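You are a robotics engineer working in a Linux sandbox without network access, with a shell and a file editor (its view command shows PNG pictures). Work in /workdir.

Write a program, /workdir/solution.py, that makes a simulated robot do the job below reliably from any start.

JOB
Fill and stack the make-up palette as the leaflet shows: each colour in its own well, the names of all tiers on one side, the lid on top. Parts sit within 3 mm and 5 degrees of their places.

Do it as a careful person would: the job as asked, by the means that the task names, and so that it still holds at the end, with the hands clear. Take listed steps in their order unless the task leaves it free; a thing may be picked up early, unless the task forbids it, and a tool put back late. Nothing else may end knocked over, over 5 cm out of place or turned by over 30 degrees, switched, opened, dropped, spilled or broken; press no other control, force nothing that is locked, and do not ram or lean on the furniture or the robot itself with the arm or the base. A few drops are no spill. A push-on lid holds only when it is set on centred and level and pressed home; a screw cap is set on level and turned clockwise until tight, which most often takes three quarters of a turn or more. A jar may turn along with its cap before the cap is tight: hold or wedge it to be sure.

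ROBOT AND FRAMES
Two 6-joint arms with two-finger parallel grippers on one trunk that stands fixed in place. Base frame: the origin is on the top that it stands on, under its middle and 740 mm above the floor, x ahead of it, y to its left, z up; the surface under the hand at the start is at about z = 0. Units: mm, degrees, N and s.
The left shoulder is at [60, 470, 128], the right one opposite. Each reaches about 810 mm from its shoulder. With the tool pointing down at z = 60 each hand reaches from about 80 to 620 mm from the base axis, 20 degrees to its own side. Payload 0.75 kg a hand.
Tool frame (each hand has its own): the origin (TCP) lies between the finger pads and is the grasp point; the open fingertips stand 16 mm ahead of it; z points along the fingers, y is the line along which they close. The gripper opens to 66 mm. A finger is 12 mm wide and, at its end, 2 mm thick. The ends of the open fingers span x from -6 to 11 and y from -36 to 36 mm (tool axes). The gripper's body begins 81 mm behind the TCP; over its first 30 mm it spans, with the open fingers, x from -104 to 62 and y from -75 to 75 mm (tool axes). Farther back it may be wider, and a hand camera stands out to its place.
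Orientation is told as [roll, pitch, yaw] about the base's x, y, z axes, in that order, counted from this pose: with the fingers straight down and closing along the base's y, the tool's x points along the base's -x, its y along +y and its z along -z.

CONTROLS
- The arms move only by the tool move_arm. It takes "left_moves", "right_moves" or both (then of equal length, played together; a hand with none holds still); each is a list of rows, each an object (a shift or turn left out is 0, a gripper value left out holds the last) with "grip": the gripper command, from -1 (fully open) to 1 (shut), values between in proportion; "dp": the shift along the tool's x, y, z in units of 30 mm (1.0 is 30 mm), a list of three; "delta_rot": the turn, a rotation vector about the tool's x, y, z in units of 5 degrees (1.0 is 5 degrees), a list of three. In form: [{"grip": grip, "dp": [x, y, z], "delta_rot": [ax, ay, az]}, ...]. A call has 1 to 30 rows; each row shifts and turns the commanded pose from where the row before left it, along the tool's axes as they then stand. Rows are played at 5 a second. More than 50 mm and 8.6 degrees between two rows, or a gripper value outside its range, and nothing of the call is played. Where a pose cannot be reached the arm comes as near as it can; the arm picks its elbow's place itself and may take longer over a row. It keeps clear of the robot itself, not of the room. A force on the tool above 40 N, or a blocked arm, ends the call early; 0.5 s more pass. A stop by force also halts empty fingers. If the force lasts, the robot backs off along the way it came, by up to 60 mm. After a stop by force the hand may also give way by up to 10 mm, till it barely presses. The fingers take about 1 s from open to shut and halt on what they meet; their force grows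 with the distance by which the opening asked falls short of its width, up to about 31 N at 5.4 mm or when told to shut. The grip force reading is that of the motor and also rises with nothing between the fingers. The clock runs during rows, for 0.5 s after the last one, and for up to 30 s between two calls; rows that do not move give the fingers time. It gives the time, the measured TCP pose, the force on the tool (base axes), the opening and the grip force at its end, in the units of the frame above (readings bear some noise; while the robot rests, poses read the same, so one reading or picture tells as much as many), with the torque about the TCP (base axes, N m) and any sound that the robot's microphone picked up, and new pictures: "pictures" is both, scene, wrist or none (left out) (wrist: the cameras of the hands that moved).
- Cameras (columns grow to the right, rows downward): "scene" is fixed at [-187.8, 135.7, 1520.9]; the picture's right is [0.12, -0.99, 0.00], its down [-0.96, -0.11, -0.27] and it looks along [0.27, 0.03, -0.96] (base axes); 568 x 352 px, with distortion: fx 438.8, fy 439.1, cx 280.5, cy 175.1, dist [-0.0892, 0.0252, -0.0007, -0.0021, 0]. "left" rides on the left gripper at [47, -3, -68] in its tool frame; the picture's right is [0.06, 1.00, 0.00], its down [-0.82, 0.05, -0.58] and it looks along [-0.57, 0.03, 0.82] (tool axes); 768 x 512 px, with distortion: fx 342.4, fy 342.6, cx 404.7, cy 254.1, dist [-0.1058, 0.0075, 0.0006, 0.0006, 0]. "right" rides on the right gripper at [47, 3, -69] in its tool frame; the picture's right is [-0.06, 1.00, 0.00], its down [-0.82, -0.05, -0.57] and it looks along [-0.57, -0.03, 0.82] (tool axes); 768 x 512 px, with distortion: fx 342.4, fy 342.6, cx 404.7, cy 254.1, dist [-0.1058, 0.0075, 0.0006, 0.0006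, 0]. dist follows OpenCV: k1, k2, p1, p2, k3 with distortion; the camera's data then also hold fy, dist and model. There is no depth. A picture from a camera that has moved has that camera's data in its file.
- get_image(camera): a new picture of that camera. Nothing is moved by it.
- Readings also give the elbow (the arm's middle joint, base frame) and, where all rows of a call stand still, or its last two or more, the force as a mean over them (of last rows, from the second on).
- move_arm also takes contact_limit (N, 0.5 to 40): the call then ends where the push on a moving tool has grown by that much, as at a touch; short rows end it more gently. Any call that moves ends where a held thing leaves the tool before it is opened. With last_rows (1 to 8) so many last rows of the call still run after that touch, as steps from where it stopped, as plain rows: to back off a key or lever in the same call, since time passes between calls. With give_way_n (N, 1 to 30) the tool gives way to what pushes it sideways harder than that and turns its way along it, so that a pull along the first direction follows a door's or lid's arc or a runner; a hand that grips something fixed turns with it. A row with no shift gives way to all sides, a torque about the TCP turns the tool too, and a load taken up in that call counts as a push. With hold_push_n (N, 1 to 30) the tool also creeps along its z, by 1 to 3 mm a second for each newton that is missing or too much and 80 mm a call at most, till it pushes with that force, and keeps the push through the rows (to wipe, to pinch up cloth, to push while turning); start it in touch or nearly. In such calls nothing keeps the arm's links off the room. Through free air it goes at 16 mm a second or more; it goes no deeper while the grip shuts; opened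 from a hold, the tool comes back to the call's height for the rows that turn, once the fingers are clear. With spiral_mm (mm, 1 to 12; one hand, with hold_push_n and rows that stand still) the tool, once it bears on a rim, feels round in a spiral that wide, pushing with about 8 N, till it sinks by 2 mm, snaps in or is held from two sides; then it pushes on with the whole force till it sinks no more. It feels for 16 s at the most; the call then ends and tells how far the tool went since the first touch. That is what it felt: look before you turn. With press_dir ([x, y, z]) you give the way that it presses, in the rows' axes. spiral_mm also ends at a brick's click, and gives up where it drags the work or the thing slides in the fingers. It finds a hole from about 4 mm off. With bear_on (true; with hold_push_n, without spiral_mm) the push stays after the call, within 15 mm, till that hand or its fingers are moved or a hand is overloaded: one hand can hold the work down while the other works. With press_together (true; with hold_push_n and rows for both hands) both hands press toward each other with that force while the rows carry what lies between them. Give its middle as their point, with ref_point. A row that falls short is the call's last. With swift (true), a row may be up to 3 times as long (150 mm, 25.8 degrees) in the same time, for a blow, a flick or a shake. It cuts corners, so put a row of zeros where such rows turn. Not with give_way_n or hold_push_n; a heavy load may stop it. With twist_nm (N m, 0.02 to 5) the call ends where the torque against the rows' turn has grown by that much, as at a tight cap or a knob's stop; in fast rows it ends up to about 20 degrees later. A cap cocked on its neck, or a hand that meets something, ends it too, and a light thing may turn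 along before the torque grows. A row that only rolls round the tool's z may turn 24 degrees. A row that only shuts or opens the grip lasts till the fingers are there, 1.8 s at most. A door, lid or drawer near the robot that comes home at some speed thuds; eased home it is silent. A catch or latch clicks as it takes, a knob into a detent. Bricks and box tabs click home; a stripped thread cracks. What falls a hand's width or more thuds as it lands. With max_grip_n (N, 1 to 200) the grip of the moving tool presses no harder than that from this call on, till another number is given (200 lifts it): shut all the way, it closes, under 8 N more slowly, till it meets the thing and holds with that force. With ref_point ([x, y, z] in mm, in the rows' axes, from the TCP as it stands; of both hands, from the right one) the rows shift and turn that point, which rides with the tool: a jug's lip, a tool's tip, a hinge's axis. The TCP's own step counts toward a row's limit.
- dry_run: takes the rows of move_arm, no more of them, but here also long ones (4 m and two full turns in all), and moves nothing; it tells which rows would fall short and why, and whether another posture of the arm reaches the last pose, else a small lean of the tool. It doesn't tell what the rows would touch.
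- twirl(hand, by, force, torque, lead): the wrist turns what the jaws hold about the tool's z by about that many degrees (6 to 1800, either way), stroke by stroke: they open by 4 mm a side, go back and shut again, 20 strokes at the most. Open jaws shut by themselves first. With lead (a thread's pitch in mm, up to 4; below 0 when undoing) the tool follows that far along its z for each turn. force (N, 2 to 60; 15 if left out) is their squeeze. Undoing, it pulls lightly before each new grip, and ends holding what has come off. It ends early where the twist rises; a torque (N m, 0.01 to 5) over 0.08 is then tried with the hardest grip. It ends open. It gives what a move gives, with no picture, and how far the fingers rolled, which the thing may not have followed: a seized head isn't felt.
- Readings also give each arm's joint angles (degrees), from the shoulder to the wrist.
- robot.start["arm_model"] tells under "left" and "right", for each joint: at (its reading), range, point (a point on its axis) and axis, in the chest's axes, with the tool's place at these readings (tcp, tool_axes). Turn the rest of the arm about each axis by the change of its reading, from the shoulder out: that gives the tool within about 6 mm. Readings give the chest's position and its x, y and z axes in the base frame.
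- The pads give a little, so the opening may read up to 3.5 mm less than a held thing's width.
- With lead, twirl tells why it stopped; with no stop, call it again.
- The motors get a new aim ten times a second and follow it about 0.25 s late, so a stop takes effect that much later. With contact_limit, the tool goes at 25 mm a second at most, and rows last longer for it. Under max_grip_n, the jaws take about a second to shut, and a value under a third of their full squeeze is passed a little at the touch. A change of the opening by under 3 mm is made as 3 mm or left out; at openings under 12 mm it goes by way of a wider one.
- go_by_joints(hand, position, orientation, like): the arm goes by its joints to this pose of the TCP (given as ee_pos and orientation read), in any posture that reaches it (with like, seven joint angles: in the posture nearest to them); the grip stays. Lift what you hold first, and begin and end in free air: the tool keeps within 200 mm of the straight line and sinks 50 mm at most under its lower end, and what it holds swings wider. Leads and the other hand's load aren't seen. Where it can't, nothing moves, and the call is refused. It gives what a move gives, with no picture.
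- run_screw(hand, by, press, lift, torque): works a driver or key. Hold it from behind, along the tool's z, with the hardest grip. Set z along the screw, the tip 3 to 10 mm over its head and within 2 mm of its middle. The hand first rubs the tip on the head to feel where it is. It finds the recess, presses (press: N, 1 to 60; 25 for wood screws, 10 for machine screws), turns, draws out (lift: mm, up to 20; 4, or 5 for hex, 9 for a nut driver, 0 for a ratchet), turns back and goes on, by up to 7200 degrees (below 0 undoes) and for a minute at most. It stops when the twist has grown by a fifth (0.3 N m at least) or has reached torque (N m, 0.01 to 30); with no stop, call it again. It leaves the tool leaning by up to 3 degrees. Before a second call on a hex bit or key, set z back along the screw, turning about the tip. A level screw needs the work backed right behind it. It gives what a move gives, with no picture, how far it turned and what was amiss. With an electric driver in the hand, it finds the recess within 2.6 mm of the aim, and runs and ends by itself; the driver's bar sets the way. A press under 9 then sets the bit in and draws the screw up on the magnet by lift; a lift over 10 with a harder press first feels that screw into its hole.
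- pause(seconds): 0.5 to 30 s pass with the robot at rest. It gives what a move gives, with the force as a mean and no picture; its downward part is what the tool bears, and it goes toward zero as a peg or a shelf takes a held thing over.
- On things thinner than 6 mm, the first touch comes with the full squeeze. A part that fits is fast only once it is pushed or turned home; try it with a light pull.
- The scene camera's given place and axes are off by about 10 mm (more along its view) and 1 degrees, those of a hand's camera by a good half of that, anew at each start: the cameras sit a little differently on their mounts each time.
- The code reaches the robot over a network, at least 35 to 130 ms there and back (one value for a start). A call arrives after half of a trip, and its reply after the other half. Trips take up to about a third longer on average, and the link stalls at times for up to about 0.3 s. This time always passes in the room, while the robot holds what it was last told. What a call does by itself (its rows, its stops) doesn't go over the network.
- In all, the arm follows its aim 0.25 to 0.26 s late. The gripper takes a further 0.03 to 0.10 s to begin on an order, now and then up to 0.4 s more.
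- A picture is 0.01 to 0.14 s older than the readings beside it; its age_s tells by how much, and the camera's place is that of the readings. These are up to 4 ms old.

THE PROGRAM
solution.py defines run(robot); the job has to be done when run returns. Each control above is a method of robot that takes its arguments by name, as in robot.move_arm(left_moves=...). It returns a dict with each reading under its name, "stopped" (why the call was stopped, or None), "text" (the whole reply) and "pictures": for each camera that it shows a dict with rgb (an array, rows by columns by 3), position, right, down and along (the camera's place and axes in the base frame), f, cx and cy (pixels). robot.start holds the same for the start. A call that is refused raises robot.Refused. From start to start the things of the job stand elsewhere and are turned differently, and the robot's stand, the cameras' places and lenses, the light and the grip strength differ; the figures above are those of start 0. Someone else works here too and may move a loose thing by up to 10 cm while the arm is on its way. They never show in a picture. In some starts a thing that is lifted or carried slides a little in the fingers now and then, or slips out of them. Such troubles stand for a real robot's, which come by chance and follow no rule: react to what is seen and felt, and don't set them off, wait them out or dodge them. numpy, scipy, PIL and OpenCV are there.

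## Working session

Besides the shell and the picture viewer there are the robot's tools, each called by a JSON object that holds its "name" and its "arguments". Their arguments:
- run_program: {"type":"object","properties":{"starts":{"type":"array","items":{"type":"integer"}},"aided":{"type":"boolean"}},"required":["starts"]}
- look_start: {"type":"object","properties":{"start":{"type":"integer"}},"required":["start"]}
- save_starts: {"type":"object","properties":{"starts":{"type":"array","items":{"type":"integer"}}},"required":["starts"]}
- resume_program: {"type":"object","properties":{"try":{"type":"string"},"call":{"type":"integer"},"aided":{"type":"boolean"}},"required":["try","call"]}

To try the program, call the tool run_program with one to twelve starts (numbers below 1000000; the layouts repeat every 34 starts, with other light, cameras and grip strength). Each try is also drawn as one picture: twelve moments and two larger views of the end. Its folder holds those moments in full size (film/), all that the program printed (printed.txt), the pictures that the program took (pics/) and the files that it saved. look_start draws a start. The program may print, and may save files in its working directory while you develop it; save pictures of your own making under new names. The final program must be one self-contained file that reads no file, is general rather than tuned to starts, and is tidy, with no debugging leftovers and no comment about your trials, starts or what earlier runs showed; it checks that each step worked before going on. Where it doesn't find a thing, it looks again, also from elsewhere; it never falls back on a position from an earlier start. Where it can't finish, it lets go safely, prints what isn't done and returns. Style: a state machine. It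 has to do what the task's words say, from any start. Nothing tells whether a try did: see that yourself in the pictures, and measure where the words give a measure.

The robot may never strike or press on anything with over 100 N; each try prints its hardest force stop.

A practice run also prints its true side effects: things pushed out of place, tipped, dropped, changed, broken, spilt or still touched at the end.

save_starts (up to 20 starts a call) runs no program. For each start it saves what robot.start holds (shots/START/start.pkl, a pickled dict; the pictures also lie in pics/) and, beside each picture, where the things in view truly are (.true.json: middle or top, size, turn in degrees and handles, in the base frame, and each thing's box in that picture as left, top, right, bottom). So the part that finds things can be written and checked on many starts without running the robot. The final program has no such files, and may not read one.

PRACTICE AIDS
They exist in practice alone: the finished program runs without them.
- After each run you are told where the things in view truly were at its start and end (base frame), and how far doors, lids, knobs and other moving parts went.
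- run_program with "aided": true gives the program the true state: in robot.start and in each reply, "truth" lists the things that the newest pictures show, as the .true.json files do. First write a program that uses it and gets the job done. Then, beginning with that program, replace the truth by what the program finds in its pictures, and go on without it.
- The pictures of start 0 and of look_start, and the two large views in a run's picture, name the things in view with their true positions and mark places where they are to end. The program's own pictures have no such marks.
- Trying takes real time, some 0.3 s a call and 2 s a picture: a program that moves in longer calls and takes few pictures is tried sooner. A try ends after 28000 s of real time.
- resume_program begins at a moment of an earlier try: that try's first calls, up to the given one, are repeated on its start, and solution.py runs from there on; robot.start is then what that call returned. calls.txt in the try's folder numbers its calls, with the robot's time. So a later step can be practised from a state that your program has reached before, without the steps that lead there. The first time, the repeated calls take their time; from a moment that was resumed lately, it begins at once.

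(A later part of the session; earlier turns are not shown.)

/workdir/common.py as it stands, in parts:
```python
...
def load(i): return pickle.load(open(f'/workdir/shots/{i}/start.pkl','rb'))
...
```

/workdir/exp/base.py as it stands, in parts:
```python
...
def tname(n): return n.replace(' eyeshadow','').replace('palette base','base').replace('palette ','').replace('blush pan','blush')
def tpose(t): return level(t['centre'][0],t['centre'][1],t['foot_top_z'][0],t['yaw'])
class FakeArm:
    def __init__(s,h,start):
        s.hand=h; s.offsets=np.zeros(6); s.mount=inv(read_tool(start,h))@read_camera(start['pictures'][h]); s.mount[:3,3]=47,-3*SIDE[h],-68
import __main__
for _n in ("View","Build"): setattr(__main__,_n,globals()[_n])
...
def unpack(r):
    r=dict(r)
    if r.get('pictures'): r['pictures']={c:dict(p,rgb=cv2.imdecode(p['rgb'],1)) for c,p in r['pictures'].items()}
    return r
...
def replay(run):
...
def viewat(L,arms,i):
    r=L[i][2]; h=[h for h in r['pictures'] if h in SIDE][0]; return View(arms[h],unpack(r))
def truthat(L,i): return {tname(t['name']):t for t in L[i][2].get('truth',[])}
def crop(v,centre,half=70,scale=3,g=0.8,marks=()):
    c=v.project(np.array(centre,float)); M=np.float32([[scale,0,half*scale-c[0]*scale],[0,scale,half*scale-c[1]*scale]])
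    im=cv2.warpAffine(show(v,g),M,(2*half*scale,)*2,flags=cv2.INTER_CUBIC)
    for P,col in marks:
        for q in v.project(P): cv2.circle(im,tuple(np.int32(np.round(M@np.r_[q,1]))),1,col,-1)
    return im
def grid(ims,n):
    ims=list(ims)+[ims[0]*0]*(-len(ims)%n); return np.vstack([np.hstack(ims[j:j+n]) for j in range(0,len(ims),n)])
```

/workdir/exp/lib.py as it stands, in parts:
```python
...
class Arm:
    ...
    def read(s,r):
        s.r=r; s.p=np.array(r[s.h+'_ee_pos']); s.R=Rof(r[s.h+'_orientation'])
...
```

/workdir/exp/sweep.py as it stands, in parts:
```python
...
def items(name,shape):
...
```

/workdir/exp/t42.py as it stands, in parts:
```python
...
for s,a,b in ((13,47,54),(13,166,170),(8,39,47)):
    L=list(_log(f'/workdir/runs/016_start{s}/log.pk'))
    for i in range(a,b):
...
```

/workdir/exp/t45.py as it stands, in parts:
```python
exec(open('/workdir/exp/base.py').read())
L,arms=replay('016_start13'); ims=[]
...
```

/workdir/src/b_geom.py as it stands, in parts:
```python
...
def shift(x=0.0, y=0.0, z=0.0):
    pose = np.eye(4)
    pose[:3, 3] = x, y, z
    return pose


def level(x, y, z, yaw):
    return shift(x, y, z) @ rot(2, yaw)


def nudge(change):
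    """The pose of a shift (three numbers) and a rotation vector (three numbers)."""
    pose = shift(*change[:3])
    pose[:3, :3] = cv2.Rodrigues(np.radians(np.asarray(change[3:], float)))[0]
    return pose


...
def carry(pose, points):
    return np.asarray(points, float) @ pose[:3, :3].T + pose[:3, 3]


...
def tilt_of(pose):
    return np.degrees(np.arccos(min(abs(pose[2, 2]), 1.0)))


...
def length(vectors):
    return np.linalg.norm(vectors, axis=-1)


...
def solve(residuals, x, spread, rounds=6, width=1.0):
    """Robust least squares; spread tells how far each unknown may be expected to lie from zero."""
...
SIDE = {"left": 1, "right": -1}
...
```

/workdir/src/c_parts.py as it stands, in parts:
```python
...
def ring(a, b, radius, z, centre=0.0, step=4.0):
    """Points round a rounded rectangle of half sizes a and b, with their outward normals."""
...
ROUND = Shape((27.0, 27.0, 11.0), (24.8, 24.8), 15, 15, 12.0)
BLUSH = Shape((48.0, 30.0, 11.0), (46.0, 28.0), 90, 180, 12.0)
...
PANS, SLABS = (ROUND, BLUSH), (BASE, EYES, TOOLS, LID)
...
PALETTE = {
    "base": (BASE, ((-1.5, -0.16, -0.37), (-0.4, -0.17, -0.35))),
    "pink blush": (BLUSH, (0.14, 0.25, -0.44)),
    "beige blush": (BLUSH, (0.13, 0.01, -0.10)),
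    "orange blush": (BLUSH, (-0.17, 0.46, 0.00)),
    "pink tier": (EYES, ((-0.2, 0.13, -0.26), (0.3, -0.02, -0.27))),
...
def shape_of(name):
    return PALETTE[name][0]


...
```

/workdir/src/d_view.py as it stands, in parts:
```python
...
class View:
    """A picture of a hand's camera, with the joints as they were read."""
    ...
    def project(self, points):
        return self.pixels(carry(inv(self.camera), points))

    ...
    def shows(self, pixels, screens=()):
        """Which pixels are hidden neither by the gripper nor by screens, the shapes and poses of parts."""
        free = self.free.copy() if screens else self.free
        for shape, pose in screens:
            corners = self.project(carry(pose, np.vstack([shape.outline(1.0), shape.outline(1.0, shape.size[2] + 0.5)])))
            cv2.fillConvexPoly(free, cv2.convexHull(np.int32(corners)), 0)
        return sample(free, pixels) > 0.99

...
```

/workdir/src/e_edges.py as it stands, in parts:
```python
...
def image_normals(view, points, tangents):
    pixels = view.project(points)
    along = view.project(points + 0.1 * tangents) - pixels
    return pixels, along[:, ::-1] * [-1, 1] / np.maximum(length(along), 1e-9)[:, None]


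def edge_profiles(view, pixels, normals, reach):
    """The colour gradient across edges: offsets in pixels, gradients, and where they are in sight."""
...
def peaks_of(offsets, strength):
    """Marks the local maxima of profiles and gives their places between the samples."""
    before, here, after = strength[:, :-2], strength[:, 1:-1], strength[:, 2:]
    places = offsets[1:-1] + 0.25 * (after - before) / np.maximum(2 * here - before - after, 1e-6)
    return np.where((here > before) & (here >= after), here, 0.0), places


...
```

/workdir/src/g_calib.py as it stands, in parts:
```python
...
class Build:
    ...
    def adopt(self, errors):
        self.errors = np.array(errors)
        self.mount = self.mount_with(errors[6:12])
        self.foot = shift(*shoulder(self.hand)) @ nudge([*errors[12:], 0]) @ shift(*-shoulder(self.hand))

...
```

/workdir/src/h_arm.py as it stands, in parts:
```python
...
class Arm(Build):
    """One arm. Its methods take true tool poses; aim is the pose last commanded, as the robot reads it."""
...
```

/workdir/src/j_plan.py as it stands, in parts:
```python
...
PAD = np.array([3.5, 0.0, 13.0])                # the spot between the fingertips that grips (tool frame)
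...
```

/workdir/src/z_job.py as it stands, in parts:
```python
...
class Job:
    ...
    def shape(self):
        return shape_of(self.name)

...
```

View /workdir/v/a.png

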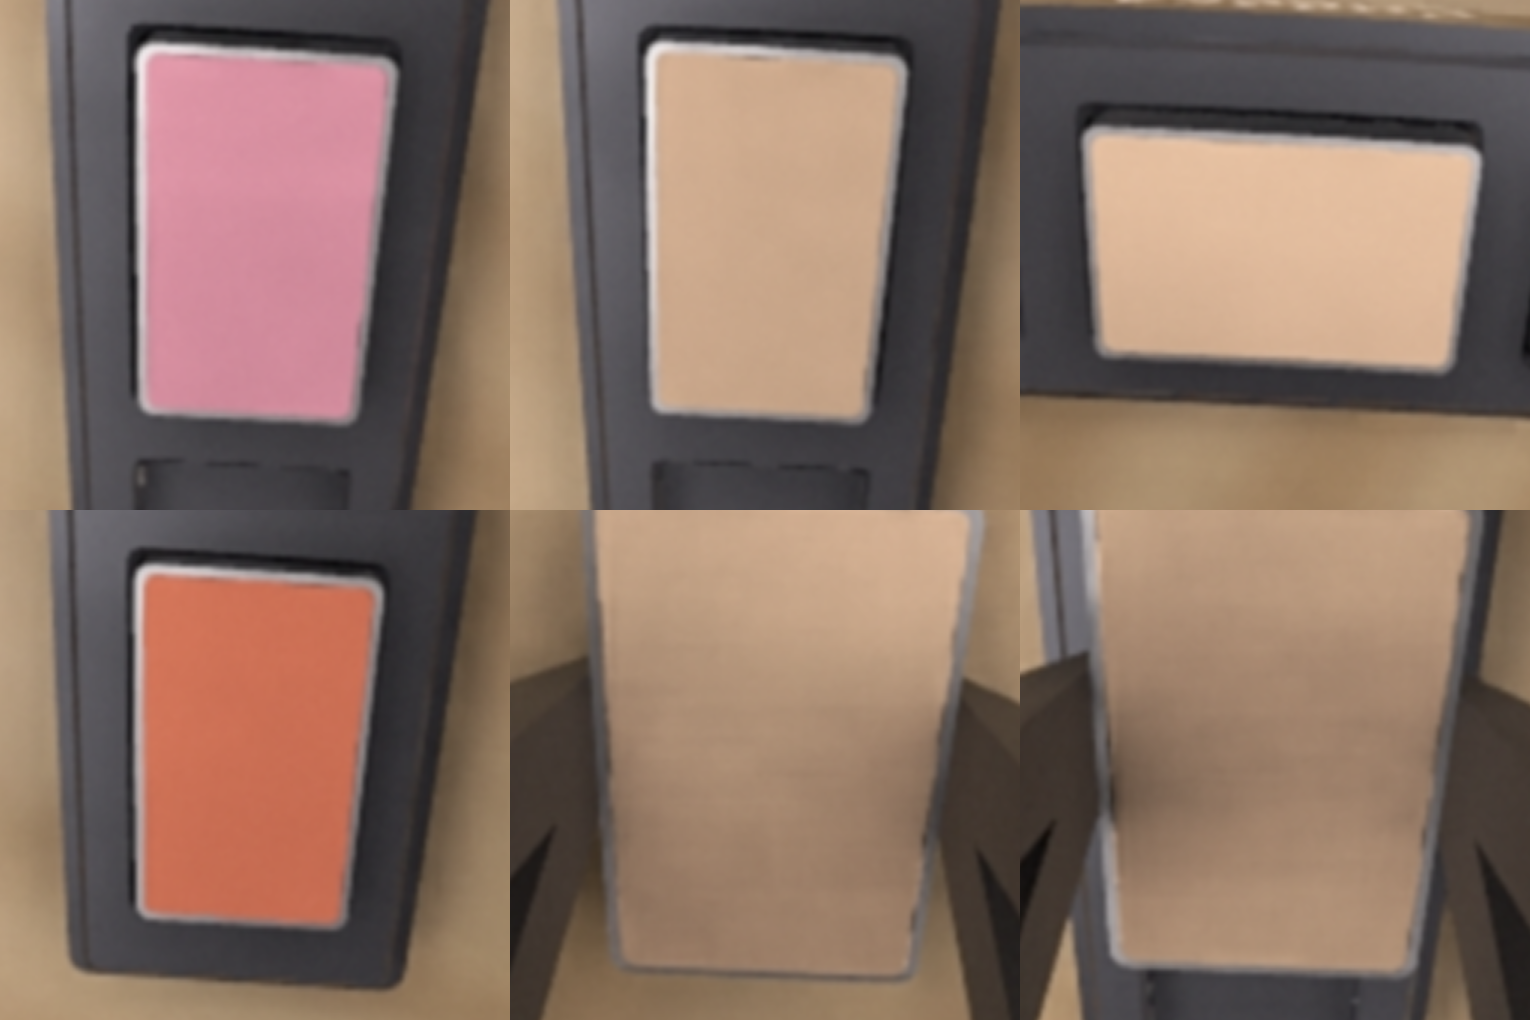

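```bash
cd /workdir && cat > exp/t46.py <<'EOF'
exec(open('/workdir/exp/base.py').read())
# close views of pans with truth
S=[]
for s in (3,6,8,13):
    L,arms=replay(f'016_start{s}'); seen=set()
    for i,(n,k,r) in enumerate(L):
        if i<39 or not r.get('pictures'): continue
        v=viewat(L,arms,i); T=truthat(L,i)
        for name,t in T.items():
            if name in PALETTE and shape_of(name) in PANS:
                c=np.array(t['centre'],float); p=v.project(c)
                if length(c-v.camera[:3,3])<150 and abs(p[0]-400)<110 and 60<p[1]<400:
                    pad=carry(v.tool,PAD); held=length(c-pad)<10
                    kind='held' if held else 'table' if t['foot_top_z'][0]<2 else 'seat'
                    if kind=='seat' and any(shape_of(o) in SLABS and tt['foot_top_z'][0]>t['foot_top_z'][0]+5 for o,tt in T.items() if o in PALETTE): continue
                    x0,y0=int(max(p[0]-200,0)),int(max(p[1]-220,0))
                    S.append((s,i,name,kind,t))
    del L
from collections import Counter
print(Counter((k,t['tilt']>0) for s,i,n,k,t in S)); pickle.dump(S,open('v/close.pkl','wb'))
print([(s,i,n,k,t['tilt']) for s,i,n,k,t in S if t['tilt']>2])
EOF
timeout 570 python3 exp/t46.py | cut -c1-1500
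```

```text
  calibration [(array([0.32, 0.71]), np.float64(0.99), array([-0.04, -0.01, -0.24,  0.21, -0.02, -4.31,  2.44, -1.18, -1.22,  0.22,  0.34, -0.28,  0.49, -0.9 , -0.47,  0.03,  0.04])), (array([0.36, 0.7 ]), np.float64(0.99), array([ 0.67,  0.16, -0.44, -2.25, -0.23,  1.48,  0.35,  5.03, -5.17, -0.42, -0.13, -0.33, -0.7 ,  0.93, -0.48, -0.18, -0.04]))]
  calibration [(array([0.42, 0.99]), np.float64(0.99), array([-0.2 , -0.61,  0.58,  1.73,  1.45, -1.79, -2.11,  9.62, -4.02,  0.47,  0.25,  0.28,  1.74, -2.75,  0.2 ,  0.23,  0.26])), (array([0.37, 0.87]), np.float64(0.99), array([ 1.93, -0.3 , -0.3 , -5.18, -0.1 , -2.17, -9.07, -1.27,  7.41, -0.4 , -0.23,  0.23, -1.84,  2.52, -0.16, -0.05,  0.63]))]
Counter({('seat', False): 91, ('held', False): 63, ('held', True): 40, ('table', False): 34, ('seat', True): 10})
[(3, 92, 'beige blush', 'seat', 10), (3, 93, 'beige blush', 'seat', 10), (3, 94, 'beige blush', 'seat', 10), (3, 98, 'beige blush', 'held', 10), (3, 108, 'beige blush', 'seat', 11), (3, 109, 'beige blush', 'seat', 11), (3, 110, 'beige blush', 'seat', 11), (3, 114, 'beige blush', 'held', 10), (3, 124, 'beige blush', 'seat', 11), (3, 125, 'beige blush', 'seat', 11), (3, 126, 'beige blush', 'seat', 11), (3, 130, 'beige blush', 'held', 8), (8, 103, 'beige blush', 'seat', 11), (8, 109, 'beige blush', 'held', 8), (8, 371, 'blue pan', 'held', 3)]
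```

```bash
cd /workdir && cat > exp/t47.py <<'EOF'
exec(open('/workdir/exp/base.py').read())
S=pickle.load(open('v/close.pkl','rb')); out=[]
for s in (3,6,8,13):
    L,arms=replay(f'016_start{s}')
    for e in S:
        if e[0]==s: out.append((e,L[e[1]][2],L[0][2],{h:a.errors for h,a in arms.items()}))
pickle.dump(out,open('v/close2.pkl','wb'))
EOF
timeout 500 python3 exp/t47.py
cat > exp/t48.py <<'EOF'
exec(open('/workdir/exp/base.py').read())
D=pickle.load(open('v/close2.pkl','rb')); A={}
def items():
    for (s,i,name,kind,t),r,st,err in D:
        if s not in A:
            class R: start=unpack(st)
            A[s]={h:Arm(R,h) for h in SIDE}
            for h in SIDE: A[s][h].adopt(err[h])
        h=[h for h in r['pictures'] if h in SIDE][0]
        yield s,i,name,kind,t,View(A[s][h],unpack(r))
OFF={3:(0,0),6:(0,0),8:(0,0),13:(-3.5,0)}
def fit2(views, shape, pose, reach, spread, greys=(0.3,), rel=0.35):
    a, b = np.array(shape.face) / 2
    points, outward = ring(a, b, b if shape is ROUND else 1.0, 0, step=2.0)
    top = pose @ shift(z=shape.size[2])
    tangents = np.cross([0, 0, 1], outward) @ top[:3, :3].T
    change = np.zeros(6)
    def misfit(x, rim, found):
        border = carry(top @ nudge(x), points + rim * outward)
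        return np.concatenate([((view.project(border) - edges) * normals).sum(1)[good] / 0.5 for view, edges, normals, good in found])
    def fitted(rim,found):
        if sum(f[3].sum() for f in found)<8: return 1e9,rim,change,0
        x = solve(lambda x: misfit(x, rim,found), change, spread, width=1.5); m=misfit(x,rim,found)
        return np.log1p((m / 1.5) ** 2).sum() + ((x / spread) ** 2).sum()+1.0*(len(points)*len(views)-len(m)), rim, x,(np.abs(m) < 2).sum() / len(points) / len(views)
    for window in (reach, reach / 2 + 0.5, 1.5):
        res=[]
        for grey in greys:
            found = []
            for view in views:
                scale = view.focal[0] / length(top[:3, 3] - view.camera[:3, 3])
                pixels, normals = image_normals(view, carry(top @ nudge(change), points), tangents)
                offsets, gradients, shown = edge_profiles(view, pixels, normals, np.ceil(window * scale + 1.5))
                strength, places = peaks_of(offsets, length(gradients-(1-grey)*gradients.mean(2,keepdims=True)))
                strength *= shown[:, 1:-1]
                clear = strength > np.maximum(0.15, rel * strength.max(1, keepdims=True))
                edges = pixels + places[np.arange(len(points)), clear.argmax(1)][:, None] * normals
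                found.append((view, edges, normals, clear.any(1) & view.shows(pixels)))
            res+=[fitted(0.0,found), fitted(shape.size[1] / 2 - b,found)]
        _, rim, change,share = min(res,key=lambda e:e[0])
    return top @ nudge(change) @ shift(z=-shape.size[2]), share
if __name__=='__main__':
  V={'old':fit_face,'g.3':fit2,'g.15':lambda *a:fit2(*a,greys=(0.15,)),'g.3r.25':lambda *a:fit2(*a,rel=0.25),'two':lambda *a:fit2(*a,greys=(0.4,0.05))}
  R={k:[] for k in V}; rng=np.random.default_rng(0)
  for s,i,name,kind,t,v in items():
    p=level(t['centre'][0]+OFF[s][0],t['centre'][1]+OFF[s][1],t['centre'][2]-5.5-0.5,t['yaw'])@shift(*rng.normal(0,0.7,3))
    for k,f in V.items():
        q,sh=f([v],shape_of(name),p,4.0,np.array([4,4,3,6,6,4.]))
        R[k].append((s,i,name,kind,t['tilt'],tilt_of(q),carry(q,[0,0,5.5])[2]-(sum(t['foot_top_z'])/2),sh))
  pickle.dump(R,open('v/closeR.pkl','wb'))
  for k,r in R.items():
    for kind in ('table','seat','held'):
      for sh in (ROUND,BLUSH):
        x=np.array([e[4:] for e in r if e[3]==kind and shape_of(e[2]) is sh])
        print(k,kind,sh.step,len(x),'tilt err',np.percentile(np.abs(x[:,1]-x[:,0]),[50,90,100]),'z',np.percentile(x[:,2],[0,10,50,90,100]),'q',np.percentile(x[:,3],[0,10,50]))
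EOF
timeout 570 python3 exp/t48.py
```

```text
old table 15 11 tilt err [0.52 1.11 2.62] z [-2.39 -1.43 -0.87  1.03  1.76] q [0.97 1.   1.  ]
old table 90 23 tilt err [0.46 0.95 2.4 ] z [-0.99 -0.62 -0.47  0.48  0.58] q [0.64 0.95 1.  ]
old seat 15 56 tilt err [ 1.58 25.17 40.28] z [-13.5   -4.15  -0.33   5.26  17.05] q [0.   0.36 0.92]
old seat 90 45 tilt err [ 1.53  6.7  15.84] z [-7.2  -4.39 -0.56  1.07  3.66] q [0.22 0.32 0.86]
old held 15 29 tilt err [0.29 1.02 3.29] z [-1.79 -0.57 -0.03  0.61  0.86] q [0.47 0.61 0.67]
old held 90 74 tilt err [ 0.39  1.95 11.99] z [-6.39 -0.57 -0.05  0.48  3.2 ] q [0.5  0.56 0.67]
g.3 table 15 11 tilt err [0.51 2.62 4.73] z [-2.29 -1.46 -0.91  1.01  1.67] q [0.81 0.92 1.  ]
g.3 table 90 23 tilt err [0.3  0.57 1.54] z [-1.1  -0.73 -0.51  0.26  0.7 ] q [1. 1. 1.]
g.3 seat 15 56 tilt err [ 1.16 23.87 38.5 ] z [-8.32 -3.6  -0.44  5.15 17.19] q [0.   0.25 0.97]
g.3 seat 90 45 tilt err [ 0.67  5.04 22.43] z [-6.52 -1.46 -0.23  0.64  8.06] q [0.17 0.32 1.  ]
g.3 held 15 29 tilt err [0.31 1.52 3.53] z [-1.02 -0.64  0.03  0.58  1.05] q [0.56 0.64 0.67]
g.3 held 90 74 tilt err [0.3  0.71 1.35] z [-2.05 -0.45 -0.02  0.41  1.11] q [0.58 0.69 0.75]
g.15 table 15 11 tilt err [0.57 1.28 1.41] z [-2.14 -1.46 -1.11  0.89  1.56] q [0.92 1.   1.  ]
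g.15 table 90 23 tilt err [0.27 0.59 0.85] z [-1.17 -0.73 -0.5   0.29  0.73] q [1. 1. 1.]
g.15 seat 15 56 tilt err [ 0.91 21.93 30.44] z [-10.78  -1.45  -0.11   5.29  17.42] q [0.   0.32 1.  ]
g.15 seat 90 45 tilt err [ 0.5   5.95 16.72] z [-5.94 -2.27 -0.34  0.71  5.18] q [0.19 0.36 1.  ]
g.15 held 15 29 tilt err [0.44 2.06 9.52] z [-3.53 -0.89 -0.11  1.03  2.4 ] q [0.44 0.53 0.67]
g.15 held 90 74 tilt err [0.29 0.69 1.38] z [-0.8  -0.38 -0.03  0.51  1.16] q [0.67 0.72 0.75]
g.3r.25 table 15 11 tilt err [0.51 2.62 4.73] z [-2.29 -1.46 -0.91  1.01  1.67] q [0.81 0.92 1.  ]
g.3r.25 table 90 23 tilt err [0.34 0.57 1.54] z [-1.1  -0.7  -0.51  0.26  0.7 ] q [1. 1. 1.]
g.3r.25 seat 15 56 tilt err [ 1.48 23.92 38.5 ] z [-9.79 -4.68 -0.45  5.15 17.02] q [0.   0.25 0.89]
g.3r.25 seat 90 45 tilt err [ 0.67  6.01 23.83] z [-6.08 -2.26 -0.23  0.64  6.45] q [0.19 0.36 1.  ]
g.3r.25 held 15 29 tilt err [0.31 0.96 5.24] z [-0.97 -0.61  0.02  0.58  1.7 ] q [0.53 0.64 0.67]
g.3r.25 held 90 74 tilt err [0.31 0.76 1.35] z [-2.05 -0.45 -0.02  0.41  1.11] q [0.56 0.69 0.75]
two table 15 11 tilt err [0.5  1.19 1.41] z [-1.97 -1.95 -1.29  0.96  1.66] q [1. 1. 1.]
two table 90 23 tilt err [0.33 0.49 0.54] z [-1.13 -0.8  -0.53  0.29  0.69] q [1. 1. 1.]
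two seat 15 56 tilt err [ 1.14 21.59 26.27] z [-9.29 -1.88 -0.29  5.16 17.13] q [0.   0.25 1.  ]
two seat 90 45 tilt err [0.5  2.51 9.15] z [-5.29 -1.95 -0.3   0.65  0.88] q [0.19 0.34 1.  ]
two held 15 29 tilt err [0.37 0.76 2.31] z [-1.27 -0.65 -0.12  0.52  0.8 ] q [0.61 0.67 0.67]
two held 90 74 tilt err [0.32 0.62 1.22] z [-0.74 -0.48 -0.06  0.53  1.13] q [0.67 0.72 0.75]
```

```bash
cd /workdir && cat > exp/t49.py <<'EOF'
exec(open('/workdir/exp/t48.py').read().split("if __name__")[0])
R=pickle.load(open('v/closeR.pkl','rb'))['two']; ims=[]
for e,(s,i,name,kind,t,v) in zip(R,items()):
    if kind=='seat' and (abs(e[4]-e[5])>2.2 or e[7]<0.8 or e[4]>0):
        print(len(ims),e[:5],np.array(e[5:]))
        if 1: ims.append(crop(v,np.array(t['centre'])+[*OFF[s],5],half=90,scale=1))
cv2.imwrite('v/a.png',grid(ims,8))
EOF
timeout 570 python3 exp/t49.py
```

```text
0 (3, 92, 'beige blush', 'seat', 10) [9.4  0.31 1.  ]
1 (3, 93, 'beige blush', 'seat', 10) [ 9.98 -0.61  0.86]
2 (3, 94, 'beige blush', 'seat', 10) [ 9.82 -0.53  1.  ]
3 (3, 108, 'beige blush', 'seat', 11) [9.95 0.36 1.  ]
4 (3, 109, 'beige blush', 'seat', 11) [ 9.93 -0.75  0.89]
5 (3, 110, 'beige blush', 'seat', 11) [ 9.54 -0.97  1.  ]
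6 (3, 124, 'beige blush', 'seat', 11) [10.16  0.57  1.  ]
7 (3, 125, 'beige blush', 'seat', 11) [9.85 0.79 0.89]
8 (3, 126, 'beige blush', 'seat', 11) [10.32  0.52  1.  ]
9 (8, 103, 'beige blush', 'seat', 11) [10.77 -1.47  1.  ]
10 (8, 177, 'pink blush', 'seat', 0) [ 3.55 -5.29  0.28]
11 (8, 185, 'cream pan', 'seat', 0) [ 5.4  -2.76  0.83]
12 (8, 233, 'beige blush', 'seat', 0) [ 9.15 -2.28  0.25]
13 (8, 250, 'beige blush', 'seat', 0) [ 3.17 -3.77  0.22]
14 (8, 274, 'orange blush', 'seat', 0) [ 8.71 -2.82  0.19]
15 (8, 282, 'orange blush', 'seat', 0) [ 8.41 -3.64  0.33]
16 (8, 301, 'yellow pan', 'seat', 0) [6.74 5.04 0.42]
17 (8, 309, 'cream pan', 'seat', 0) [18.62 -2.61  0.22]
18 (8, 328, 'yellow pan', 'seat', 0) [19.88 -2.82  0.42]
19 (8, 335, 'yellow pan', 'seat', 0) [11.94  3.55  0.42]
20 (8, 335, 'silver pan', 'seat', 0) [2.33 1.54 0.94]
21 (8, 343, 'cream pan', 'seat', 0) [ 2.62 16.8   0.92]
22 (8, 343, 'yellow pan', 'seat', 0) [16.32 -0.14  0.36]
23 (8, 363, 'orange pan', 'seat', 0) [25.79 -0.95  0.25]
24 (8, 371, 'orange pan', 'seat', 0) [18.01 -0.94  0.28]
25 (8, 389, 'red pan', 'seat', 0) [24.03  4.4   0.42]
26 (8, 407, 'brown pan', 'seat', 0) [26.27 -2.86  0.44]
27 (8, 418, 'brown pan', 'seat', 0) [25.58  3.69  0.47]
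28 (8, 425, 'brown pan', 'seat', 0) [22.92  2.06  0.42]
29 (8, 450, 'green pan', 'seat', 0) [ 2.63 -1.81  0.17]
30 (8, 450, 'blue pan', 'seat', 0) [ 5.04 -1.82  0.14]
31 (8, 457, 'silver pan', 'seat', 0) [20.26 -0.78  0.25]
32 (8, 457, 'green pan', 'seat', 0) [ 7.7  -0.32  0.17]
33 (8, 469, 'silver pan', 'seat', 0) [24.14 -9.29  0.28]
34 (8, 476, 'purple pan', 'seat', 0) [18.28  2.69  0.28]
35 (8, 476, 'black pan', 'seat', 0) [0.   0.43 0.  ]
36 (13, 187, 'pink blush', 'seat', 0) [ 0.82 -1.44  0.36]
```

View /workdir/v/a.png

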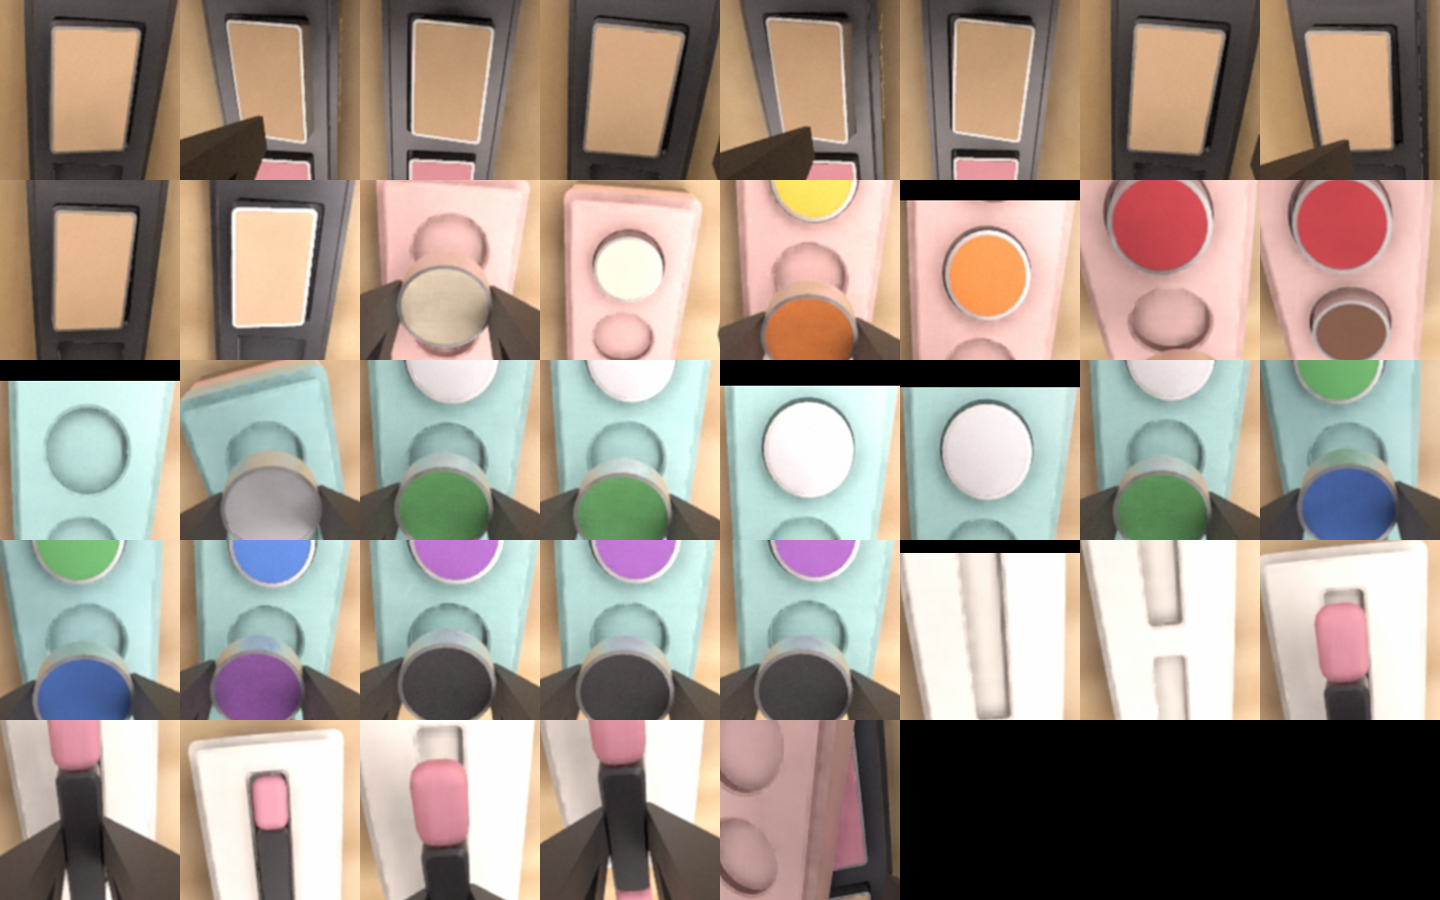

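```bash
cd /workdir && grep -n "white tier\|applicator" runs/016_start8/out.txt | head -5; awk '/CHOOSE.*call 43[0-9]/{f=1} f' runs/016_start8/out.txt | head -95 | cut -c1-140
```

```text
7:  found white tier [ 135.6  -268.28   -0.71] 128.5
8:  found first applicator [ 194.15 -137.     -0.51] -1.0
9:  found second applicator [438.81 -49.31  -0.33] 9.8
512:READ_NAME white tier [call 433]
513:  sight white tier [ 135.67 -268.51   -0.75] 128.3 moved [-0.22  0.09 -0.04] tilt 0.0 q 0.64
CHOOSE black pan [call 433]
READ_NAME white tier [call 433]
  sight white tier [ 135.67 -268.51   -0.75] 128.3 moved [-0.22  0.09 -0.04] tilt 0.0 q 0.64
  lettering {0: np.float32(0.08402018)}
CHOOSE white tier [call 436]
  plan right turn 0 0 pitch 0 cost 0.0 spot False
APPROACH white tier [call 436]
  sight white tier [ 136.12 -268.39   -0.68] 128.5 moved [-0.19 -0.43  0.07] tilt 0.0 q 0.65
GRASP white tier [call 437]
  at grasp [-0.74  0.12 -0.44]
  gripped 53.6 [-0.92 -0.05  1.49] [-0.27  0.18  0.24] q 0.59
LIFT white tier [call 441]
ALIGN white tier [call 442]
  held [ 0.12  0.08 -0.02] [ 0.48  0.   -0.02] slid 0.3 q 0.64 opening 53.6
  sight teal tier [280.02  32.46  32.03] 84.6 moved [-0.02 -0.09  0.11] tilt 0.0 q 0.66
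LOWER white tier [call 443]
  at 14 miss 1.1 [-0.66  0.21 -0.15]
  at 11 miss 0.94 [-0.37  0.42 -0.86]
  down [0.45 0.33 0.34] F [0.3, 1.7, 2.1]
RELEASE white tier [call 447]
CHECK white tier [call 449]
  check [ 0.62  0.2  -0.32] tilt 0.8 high 0.1 q 0.58 TRUE [ 0.1 -1.   0. ] yaw 0 tilt 0
CHOOSE white tier [call 450]
  plan right turn 0 0 pitch 0 cost 0.0 spot False
APPROACH first applicator [call 450]
  sight first applicator [ 193.16 -137.13   -0.19] -0.9 moved [-0.99 -0.15  0.32] tilt 0.0 q 0.76
GRASP first applicator [call 451]
  at grasp [-1.16  0.76 -0.19]
  gripped 10.0 [1.72 0.06 1.3 ] [ 0.08 -0.82  0.5 ] q 0.6
LIFT first applicator [call 455]
ALIGN first applicator [call 456]
  held [-0.38  0.35 -0.22] [ 0.57 -1.2  -0.33] slid 1.3 q 0.76 opening 10.0
  sight white tier [280.73  33.03  47.9 ] 84.8 moved [ 0.37 -0.24  0.19] tilt 0.0 q 0.65
LOWER first applicator [call 457]
  at 14 miss 0.73 [ 0.62 -0.42  0.03]
  at 11 miss 1.01 [ 0.63 -0.41  0.03]
  at 10 miss 1.25 [-1.05 -0.3  -1.67]
  at 9 miss 1.25 [-1.05 -0.3  -0.97]
  at 8.5 miss 1.9 [1.62 0.29 1.52]
  at 8 miss 0.74 [-0.56 -0.3  -1.78]
  short 1.4139511948839072
  down [-0.54 -0.49  0.71] F [2.1, 2.9, 12.9]
RELEASE first applicator [call 466]
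CHECK first applicator [call 468]
  sight white tier [279.84  33.21  47.63] 84.4 moved [ 0.11  0.9  -0.27] tilt 0.0 q 0.6
  check [-0.7  -0.34  0.02] tilt 2.2 high 0.9 q 0.79 TRUE? ['base', 'beige blush', 'black pan', 'blue pan', 'brown pan', 'cream pan', 'green
CHOOSE first applicator [call 469]
  plan right turn 0 0 pitch -10 cost 1.2 spot False
APPROACH second applicator [call 469]
  sight second applicator [439.86 -49.13  -0.37] 9.9 moved [ 1.06 -0.   -0.03] tilt 0.0 q 0.76
GRASP second applicator [call 470]
  at grasp [0.18 0.59 0.15]
  gripped 10.2 [ 1.46 -0.17  3.3 ] [ 0.08  0.35 -1.21] q 0.55
LIFT second applicator [call 474]
ALIGN second applicator [call 475]
  held [ 0.76  0.4  -1.48] [ 0.28 -2.11 -0.02] slid 3.0 q 0.56 opening 10.2
  sight white tier [279.84  33.21  48.  ] 84.4 moved [-0.   -0.    0.37] tilt 0.0 q 0.0
second applicator: the white tier is not where it was
PUT_BACK second applicator [call 476]
LIFT second applicator [call 477]
LOWER second applicator [call 479]
  at 14 miss 0.71 [-0.7   0.19  0.39]
  at 11 miss 0.41 [ 0.2  -0.39 -1.94]
  down [ 0.52 -0.28  0.05] F [0.3, 0.1, 1.8]
RELEASE second applicator [call 483]
CHOOSE second applicator [call 485]
SEARCH white tier [call 485]
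  found white tier [279.31  33.29  47.9 ] 84.6
CHOOSE white tier [call 487]
READ_NAME white tier [call 487]
  sight white tier [279.31  33.29  48.  ] 84.6 moved [ 0.  -0.   0.1] tilt 0.0 q 0.0
white tier: the white tier is not where it was
CHOOSE white tier [call 488]
SEARCH white tier [call 488]
  found white tier [279.23  33.83  47.92] 84.6
CHOOSE white tier [call 489]
READ_NAME white tier [call 489]
  sight white tier [279.23  33.83  48.  ] 84.6 moved [ 0.   -0.    0.08] tilt 0.0 q 0.0
white tier: the white tier is not where it was
CHOOSE white tier [call 490]
SEARCH white tier [call 490]
  found white tier [279.4   33.24  47.27] 84.5
CHOOSE white tier [call 492]
READ_NAME white tier [call 492]
  sight white tier [279.4   33.24  48.  ] 84.5 moved [ 0.   -0.    0.73] tilt 0.0 q 0.0
white tier: the white tier is not where it was
CHOOSE white tier [call 493]
SEARCH white tier [call 493]
  found white tier [279.41  33.86  47.87] 84.6
CHOOSE white tier [call 494]
READ_NAME white tier [call 494]
  sight white tier [279.41  33.86  48.  ] 84.6 moved [ 0.   -0.    0.13] tilt 0.0 q 0.0
white tier: the white tier is not where it was
CHOOSE white tier [call 495]
SEARCH white tier [call 495]
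```

```bash
cd /workdir && grep -v "^  at \|^CHOOSE\|^LIFT\|^RELEASE" runs/016_start6/out.txt | sed -n 9,100p | cut -c1-140
```

```text
  found lid [ 477.89 -359.02   -0.39] 9.5
  missing set() front 555.0
READ_NAME base [call 38]
  sight base [192.64 -55.4   -1.23] 48.2 moved [ 0.51  1.35 -0.24] tilt 0.0 q 0.65
  lettering {0: np.float32(0.013740222)}
  sight base [194.45 -57.46  -0.92] 48.2 moved [-0.32 -2.72  0.3 ] tilt 0.0 q 0.7
  lettering {0: np.float32(0.013740222), 180: np.float32(0.17570996)}
  plan right turn 0 180 pitch 0 cost 0.0 spot False
APPROACH pink blush [call 41]
  sight pink blush [343.77 -41.36  -0.08] 74.2 moved [-0.29 -0.05 -0.08] tilt 0.0 q 0.97
GRASP pink blush [call 43]
  gripped 29.2 [1.98 0.02 4.32] [0.32 0.11 0.1 ] q 0.61
ALIGN pink blush [call 48]
  held [-0.19 -0.03  0.14] [-0.06 -0.99  0.03] slid 0.6 q 0.61 opening 29.2
  sight base [193.67 -56.81  -0.22] -131.9 moved [ 0.03 -1.01  0.7 ] tilt 0.0 q 0.8
LOWER pink blush [call 49]
  short 4.295666396961316
  down [0.59 2.38 4.27] F [1.2, 1.4, 17.1]
pink blush: it does not go down
ALIGN pink blush [call 55]
  held [-0.07 -0.06 -0.07] [ 0.05 -0.72  0.05] slid 0.4 q 0.58 opening 29.2
  sight base [193.59 -56.91  -0.21] -131.7 moved [0.13 0.   0.01] tilt 0.0 q 0.78
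LOWER pink blush [call 56]
  short 4.387544989075188
  down [-0.97 -0.65  4.28] F [0.5, -1.3, 18.2]
pink blush: it does not go down
ALIGN pink blush [call 64]
  held [-0.12 -0.02 -0.02] [ 0.15 -0.64  0.12] slid 0.3 q 0.58 opening 29.2
  sight base [193.73 -57.17  -0.17] -131.8 moved [0.1  0.28 0.04] tilt 0.0 q 0.75
LOWER pink blush [call 65]
  short 4.239302554944906
  down [ 0.26 -0.35  4.27] F [0.1, -1.7, 17.7]
CHECK pink blush [call 72]
  sight base [193.45 -56.48  -0.3 ] -131.7 moved [-0.32 -0.67 -0.13] tilt 0.0 q 0.76
  check [-0.33  0.62 -1.32] tilt 9.1 high 1.5 q 0.89 TRUE [ 0.5 -1.1  0. ] yaw -180 tilt 0
  plan left turn 180 -180 pitch -20 cost 5.0 spot False
APPROACH beige blush [call 73]
  sight beige blush [479.61   2.8   -0.16] 179.6 moved [-0.23  0.28 -0.16] tilt 0.0 q 1.0
GRASP beige blush [call 75]
  gripped 29.5 [ 0.53 -0.05  3.5 ] [-0.53 -0.35  0.04] q 0.0
beige blush: the fingers did not get it
  plan left turn 180 -180 pitch -20 cost 10.0 spot False
APPROACH beige blush [call 81]
  sight beige blush [480.62   0.52   0.06] 179.7 moved [-1.02  2.27  0.22] tilt 0.0 q 1.0
GRASP beige blush [call 82]
  gripped 29.2 [ 0.38 -0.07  3.52] [ 0.07 -0.13  0.12] q 0.0
beige blush: the fingers did not get it
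  plan left turn 90 0 pitch -20 cost 11.5 spot False
APPROACH beige blush [call 88]
  sight beige blush [480.76   2.13  -0.51] 179.4 moved [-0.14 -1.61 -0.57] tilt 0.0 q 0.94
GRASP beige blush [call 89]
  gripped 47.2 [-0.13  0.83  3.34] [-0.18 -0.62 -1.42] q 0.61
ALIGN beige blush [call 94]
  held [-0.09  0.08 -0.03] [-0.64  0.33  1.56] slid 0.9 q 0.56 opening 47.2
  sight base [193.76 -57.08  -0.39] -131.6 moved [ 0.24  0.63 -0.08] tilt 0.0 q 0.73
LOWER beige blush [call 95]
  short 5.2973663788922
  down [ 0.19 -2.26  5.18] F [-1.1, 1.2, 12.9]
CHECK beige blush [call 102]
  sight base [193.79 -57.02  -0.77] -131.6 moved [-0.06 -0.02 -0.38] tilt 0.0 q 0.76
  check [-0.46  0.48  0.55] tilt 1.5 high 1.1 q 0.69 TRUE [-0.1 -1.4  0. ] yaw -180 tilt 0
  plan right turn 0 0 pitch 0 cost 0.0 spot False
APPROACH orange blush [call 103]
  sight orange blush [ 364.97 -130.58   -0.53] 97.8 moved [-0.1  -0.18 -0.53] tilt 0.0 q 1.0
GRASP orange blush [call 105]
  gripped 29.2 [ 1.57 -0.06  2.67] [ 0.11 -0.45 -0.2 ] q 0.78
ALIGN orange blush [call 110]
  held [ 0.04  0.06 -0.02] [ 0.16 -0.13  0.19] slid 0.2 q 0.0 opening 29.2
orange blush: it has shifted in the fingers
PUT_BACK orange blush [call 111]
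LOWER orange blush [call 114]
  short 4.1102515715307
  down [-0.86  1.24  0.14] F [1.2, 1.2, 2.4]
  plan right turn 0 0 pitch 0 cost 0.0 spot False
APPROACH orange blush [call 125]
  sight orange blush [ 362.88 -129.34   -0.47] 98.0 moved [ 1.41  1.09 -0.25] tilt 0.0 q 1.0
GRASP orange blush [call 126]
  gripped 29.2 [ 0.96 -0.09  2.38] [-0.2  -0.23 -0.23] q 0.78
ALIGN orange blush [call 131]
  held [ 0.08  0.05 -0.11] [ 0.12 -0.24  0.08] slid 0.3 q 0.0 opening 29.2
orange blush: it has shifted in the fingers
PUT_BACK orange blush [call 132]
LOWER orange blush [call 135]
  down [ 0.33 -0.13  0.02] F [1.3, 0.9, 10.0]
  plan right turn 0 0 pitch 0 cost 0.0 spot False
APPROACH orange blush [call 145]
  sight orange blush [ 362.85 -129.3    -0.49] 98.3 moved [-0.09 -0.39 -0.32] tilt 0.0 q 1.0
GRASP orange blush [call 146]
  gripped 29.2 [ 1.2  -0.09  2.31] [-0.16 -0.36 -0.18] q 0.78
ALIGN orange blush [call 151]
  held [ 0.08  0.11 -0.13] [ 0.56 -0.12  0.14] slid 0.3 q 0.0 opening 29.2
orange blush: it has shifted in the fingers
```

```bash
cd /workdir && cat > exp/t50.py <<'EOF'
exec(open('/workdir/exp/t48.py').read().split("def fit2")[0])
def fit3(views, shape, pose, reach, spread, ways):
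    a, b = np.array(shape.face) / 2
    points, outward = ring(a, b, b if shape is ROUND else 1.0, 0, step=2.0)
    top = pose @ shift(z=shape.size[2])
    tangents = np.cross([0, 0, 1], outward) @ top[:3, :3].T
    total = len(points) * len(views)
    def fitted(start, profiles, grey, rim):
        found = []
        for view, pixels, normals, offsets, gradients, shown in profiles:
            strength, places = peaks_of(offsets, length(gradients - (1 - grey) * gradients.mean(2, keepdims=True)))
            strength *= shown[:, 1:-1]
            clear = strength > np.maximum(0.15, 0.35 * strength.max(1, keepdims=True))
            good = clear.any(1) & view.shows(pixels)
            edges = pixels + places[np.arange(len(points)), clear.argmax(1)][:, None] * normals
            found.append((view, (points + rim * outward)[good], edges[good], normals[good]))
        def misfit(x):
            return np.concatenate([((view.project(carry(top @ nudge(x), border)) - edges) * normals).sum(1) / 0.5 for view, border, edges, normals in found])
        x = solve(misfit, start, spread, width=1.5)
        errors = misfit(x)
        return np.log1p((errors / 1.5) ** 2).sum() + ((x / spread) ** 2).sum() + total - len(errors), x, (np.abs(errors) < 2).sum() / total
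    change = np.zeros(6)
    for window in (reach, reach / 2 + 0.5, 1.5):
        profiles = []
        for view in views:
            scale = view.focal[0] / length(top[:3, 3] - view.camera[:3, 3])
            pixels, normals = image_normals(view, carry(top @ nudge(change), points), tangents)
            profiles.append((view, pixels, normals, *edge_profiles(view, pixels, normals, np.ceil(window * scale + 1.5))))
        _, change, share = min((fitted(change, profiles, g, r*(shape.size[1]/2-b)) for g, r in ways), key=lambda e: e[0])
    return top @ nudge(change) @ shift(z=-shape.size[2]), share
V={'all':[(.4,0),(.4,1),(.05,0),(.05,1)],'a':[(.4,0),(.05,1)],'b':[(.3,0),(.05,0),(.15,1)],'c':[(.4,0),(.1,0),(.4,1),(.1,1)],'d':[(1,0),(.15,0),(1,1),(.15,1)],'e':[(.25,0),(.25,1)]}
R={k:[] for k in V}; rng=np.random.default_rng(0); R0=pickle.load(open('v/closeR.pkl','rb'))['two']; tm=Counter()
for e,(s,i,name,kind,t,v) in zip(R0,items()):
    if kind=='seat' and (e[7]<0.5 or e[6]>8): continue
    for rep in range(2):
      p=level(t['centre'][0]+OFF[s][0],t['centre'][1]+OFF[s][1],t['centre'][2]-5.5-0.5,t['yaw'])@shift(*rng.normal(0,1.0,3))
      for k,w in V.items():
        t0=time.time(); q,sh=fit3([v],shape_of(name),p,4.0,np.array([4,4,3,6,6,4.]),w); tm[k]+=time.time()-t0
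        R[k].append((s,i,name,kind,t['tilt'],tilt_of(q),carry(q,[0,0,5.5])[2]-(sum(t['foot_top_z'])/2),sh))
for k,r in R.items():
    for kind in ('table','seat','held'):
        x=np.array([e[4:] for e in r if e[3]==kind])
        print(k,kind,len(x),'tilt err',np.percentile(np.abs(x[:,1]-x[:,0]),[50,90,98,100]),'z',np.percentile(x[:,2],[0,2,50,98,100]),'q',np.percentile(x[:,3],[0,10,50]),round(tm[k]/len(r),3))
EOF
timeout 570 python3 exp/t50.py
```

```text
all table 68 tilt err [0.38 0.71 1.33 1.41] z [-2.05 -1.99 -0.59  1.43  1.69] q [1. 1. 1.] 0.032
all seat 148 tilt err [0.56 1.35 2.37 4.71] z [-4.22 -2.04 -0.27  5.27  6.16] q [0.83 0.92 1.  ] 0.032
all held 206 tilt err [0.33 0.72 1.29 2.26] z [-2.11 -0.8  -0.11  0.73  1.11] q [0.61 0.67 0.72] 0.032
a table 68 tilt err [0.43 1.48 3.93 4.35] z [-5.2  -4.24 -0.51  1.41  1.7 ] q [0.97 1.   1.  ] 0.017
a seat 148 tilt err [0.92 3.66 4.93 5.85] z [-9.33 -9.16 -0.47  6.12  7.29] q [0.81 0.92 1.  ] 0.017
a held 206 tilt err [0.33 1.22 2.26 2.83] z [-7.37 -5.75 -0.06  0.79  1.12] q [0.61 0.67 0.72] 0.017
b table 68 tilt err [0.41 0.66 1.33 1.41] z [-2.01 -1.99 -0.6   1.3   1.61] q [1. 1. 1.] 0.022
b seat 148 tilt err [0.51 1.23 1.5  3.53] z [-3.2  -1.99 -0.26  5.3   6.13] q [0.86 1.   1.  ] 0.022
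b held 206 tilt err [0.35 0.72 1.38 4.1 ] z [-0.97 -0.74 -0.1   1.09  7.04] q [0.56 0.67 0.72] 0.022
c table 68 tilt err [0.39 0.67 1.42 1.5 ] z [-2.13 -2.01 -0.59  1.39  1.64] q [1. 1. 1.] 0.032
c seat 148 tilt err [0.55 1.16 1.93 3.29] z [-3.23 -1.5  -0.3   5.23  6.13] q [0.83 0.97 1.  ] 0.032
c held 206 tilt err [0.32 0.69 1.34 3.22] z [-2.15 -1.07 -0.11  0.69  1.12] q [0.5  0.67 0.72] 0.032
d table 68 tilt err [0.38 0.88 1.33 1.38] z [-2.18 -1.93 -0.58  1.38  1.61] q [1. 1. 1.] 0.033
d seat 148 tilt err [0.55 1.1  1.8  3.53] z [-3.   -1.48 -0.24  5.3   6.21] q [0.83 0.97 1.  ] 0.033
d held 206 tilt err [0.31 0.72 1.37 3.14] z [-2.13 -0.82 -0.12  0.7   2.85] q [0.56 0.67 0.72] 0.033
e table 68 tilt err [0.4  0.68 1.44 1.5 ] z [-2.27 -1.98 -0.58  1.37  1.65] q [0.81 1.   1.  ] 0.017
e seat 148 tilt err [ 0.57  2.23 15.1  15.52] z [-3.5  -3.16 -0.37  6.12  6.37] q [0.75 0.89 1.  ] 0.017
e held 206 tilt err [0.32 0.88 2.11 4.98] z [-2.08 -0.92 -0.07  0.95  2.59] q [0.5  0.64 0.72] 0.017
```

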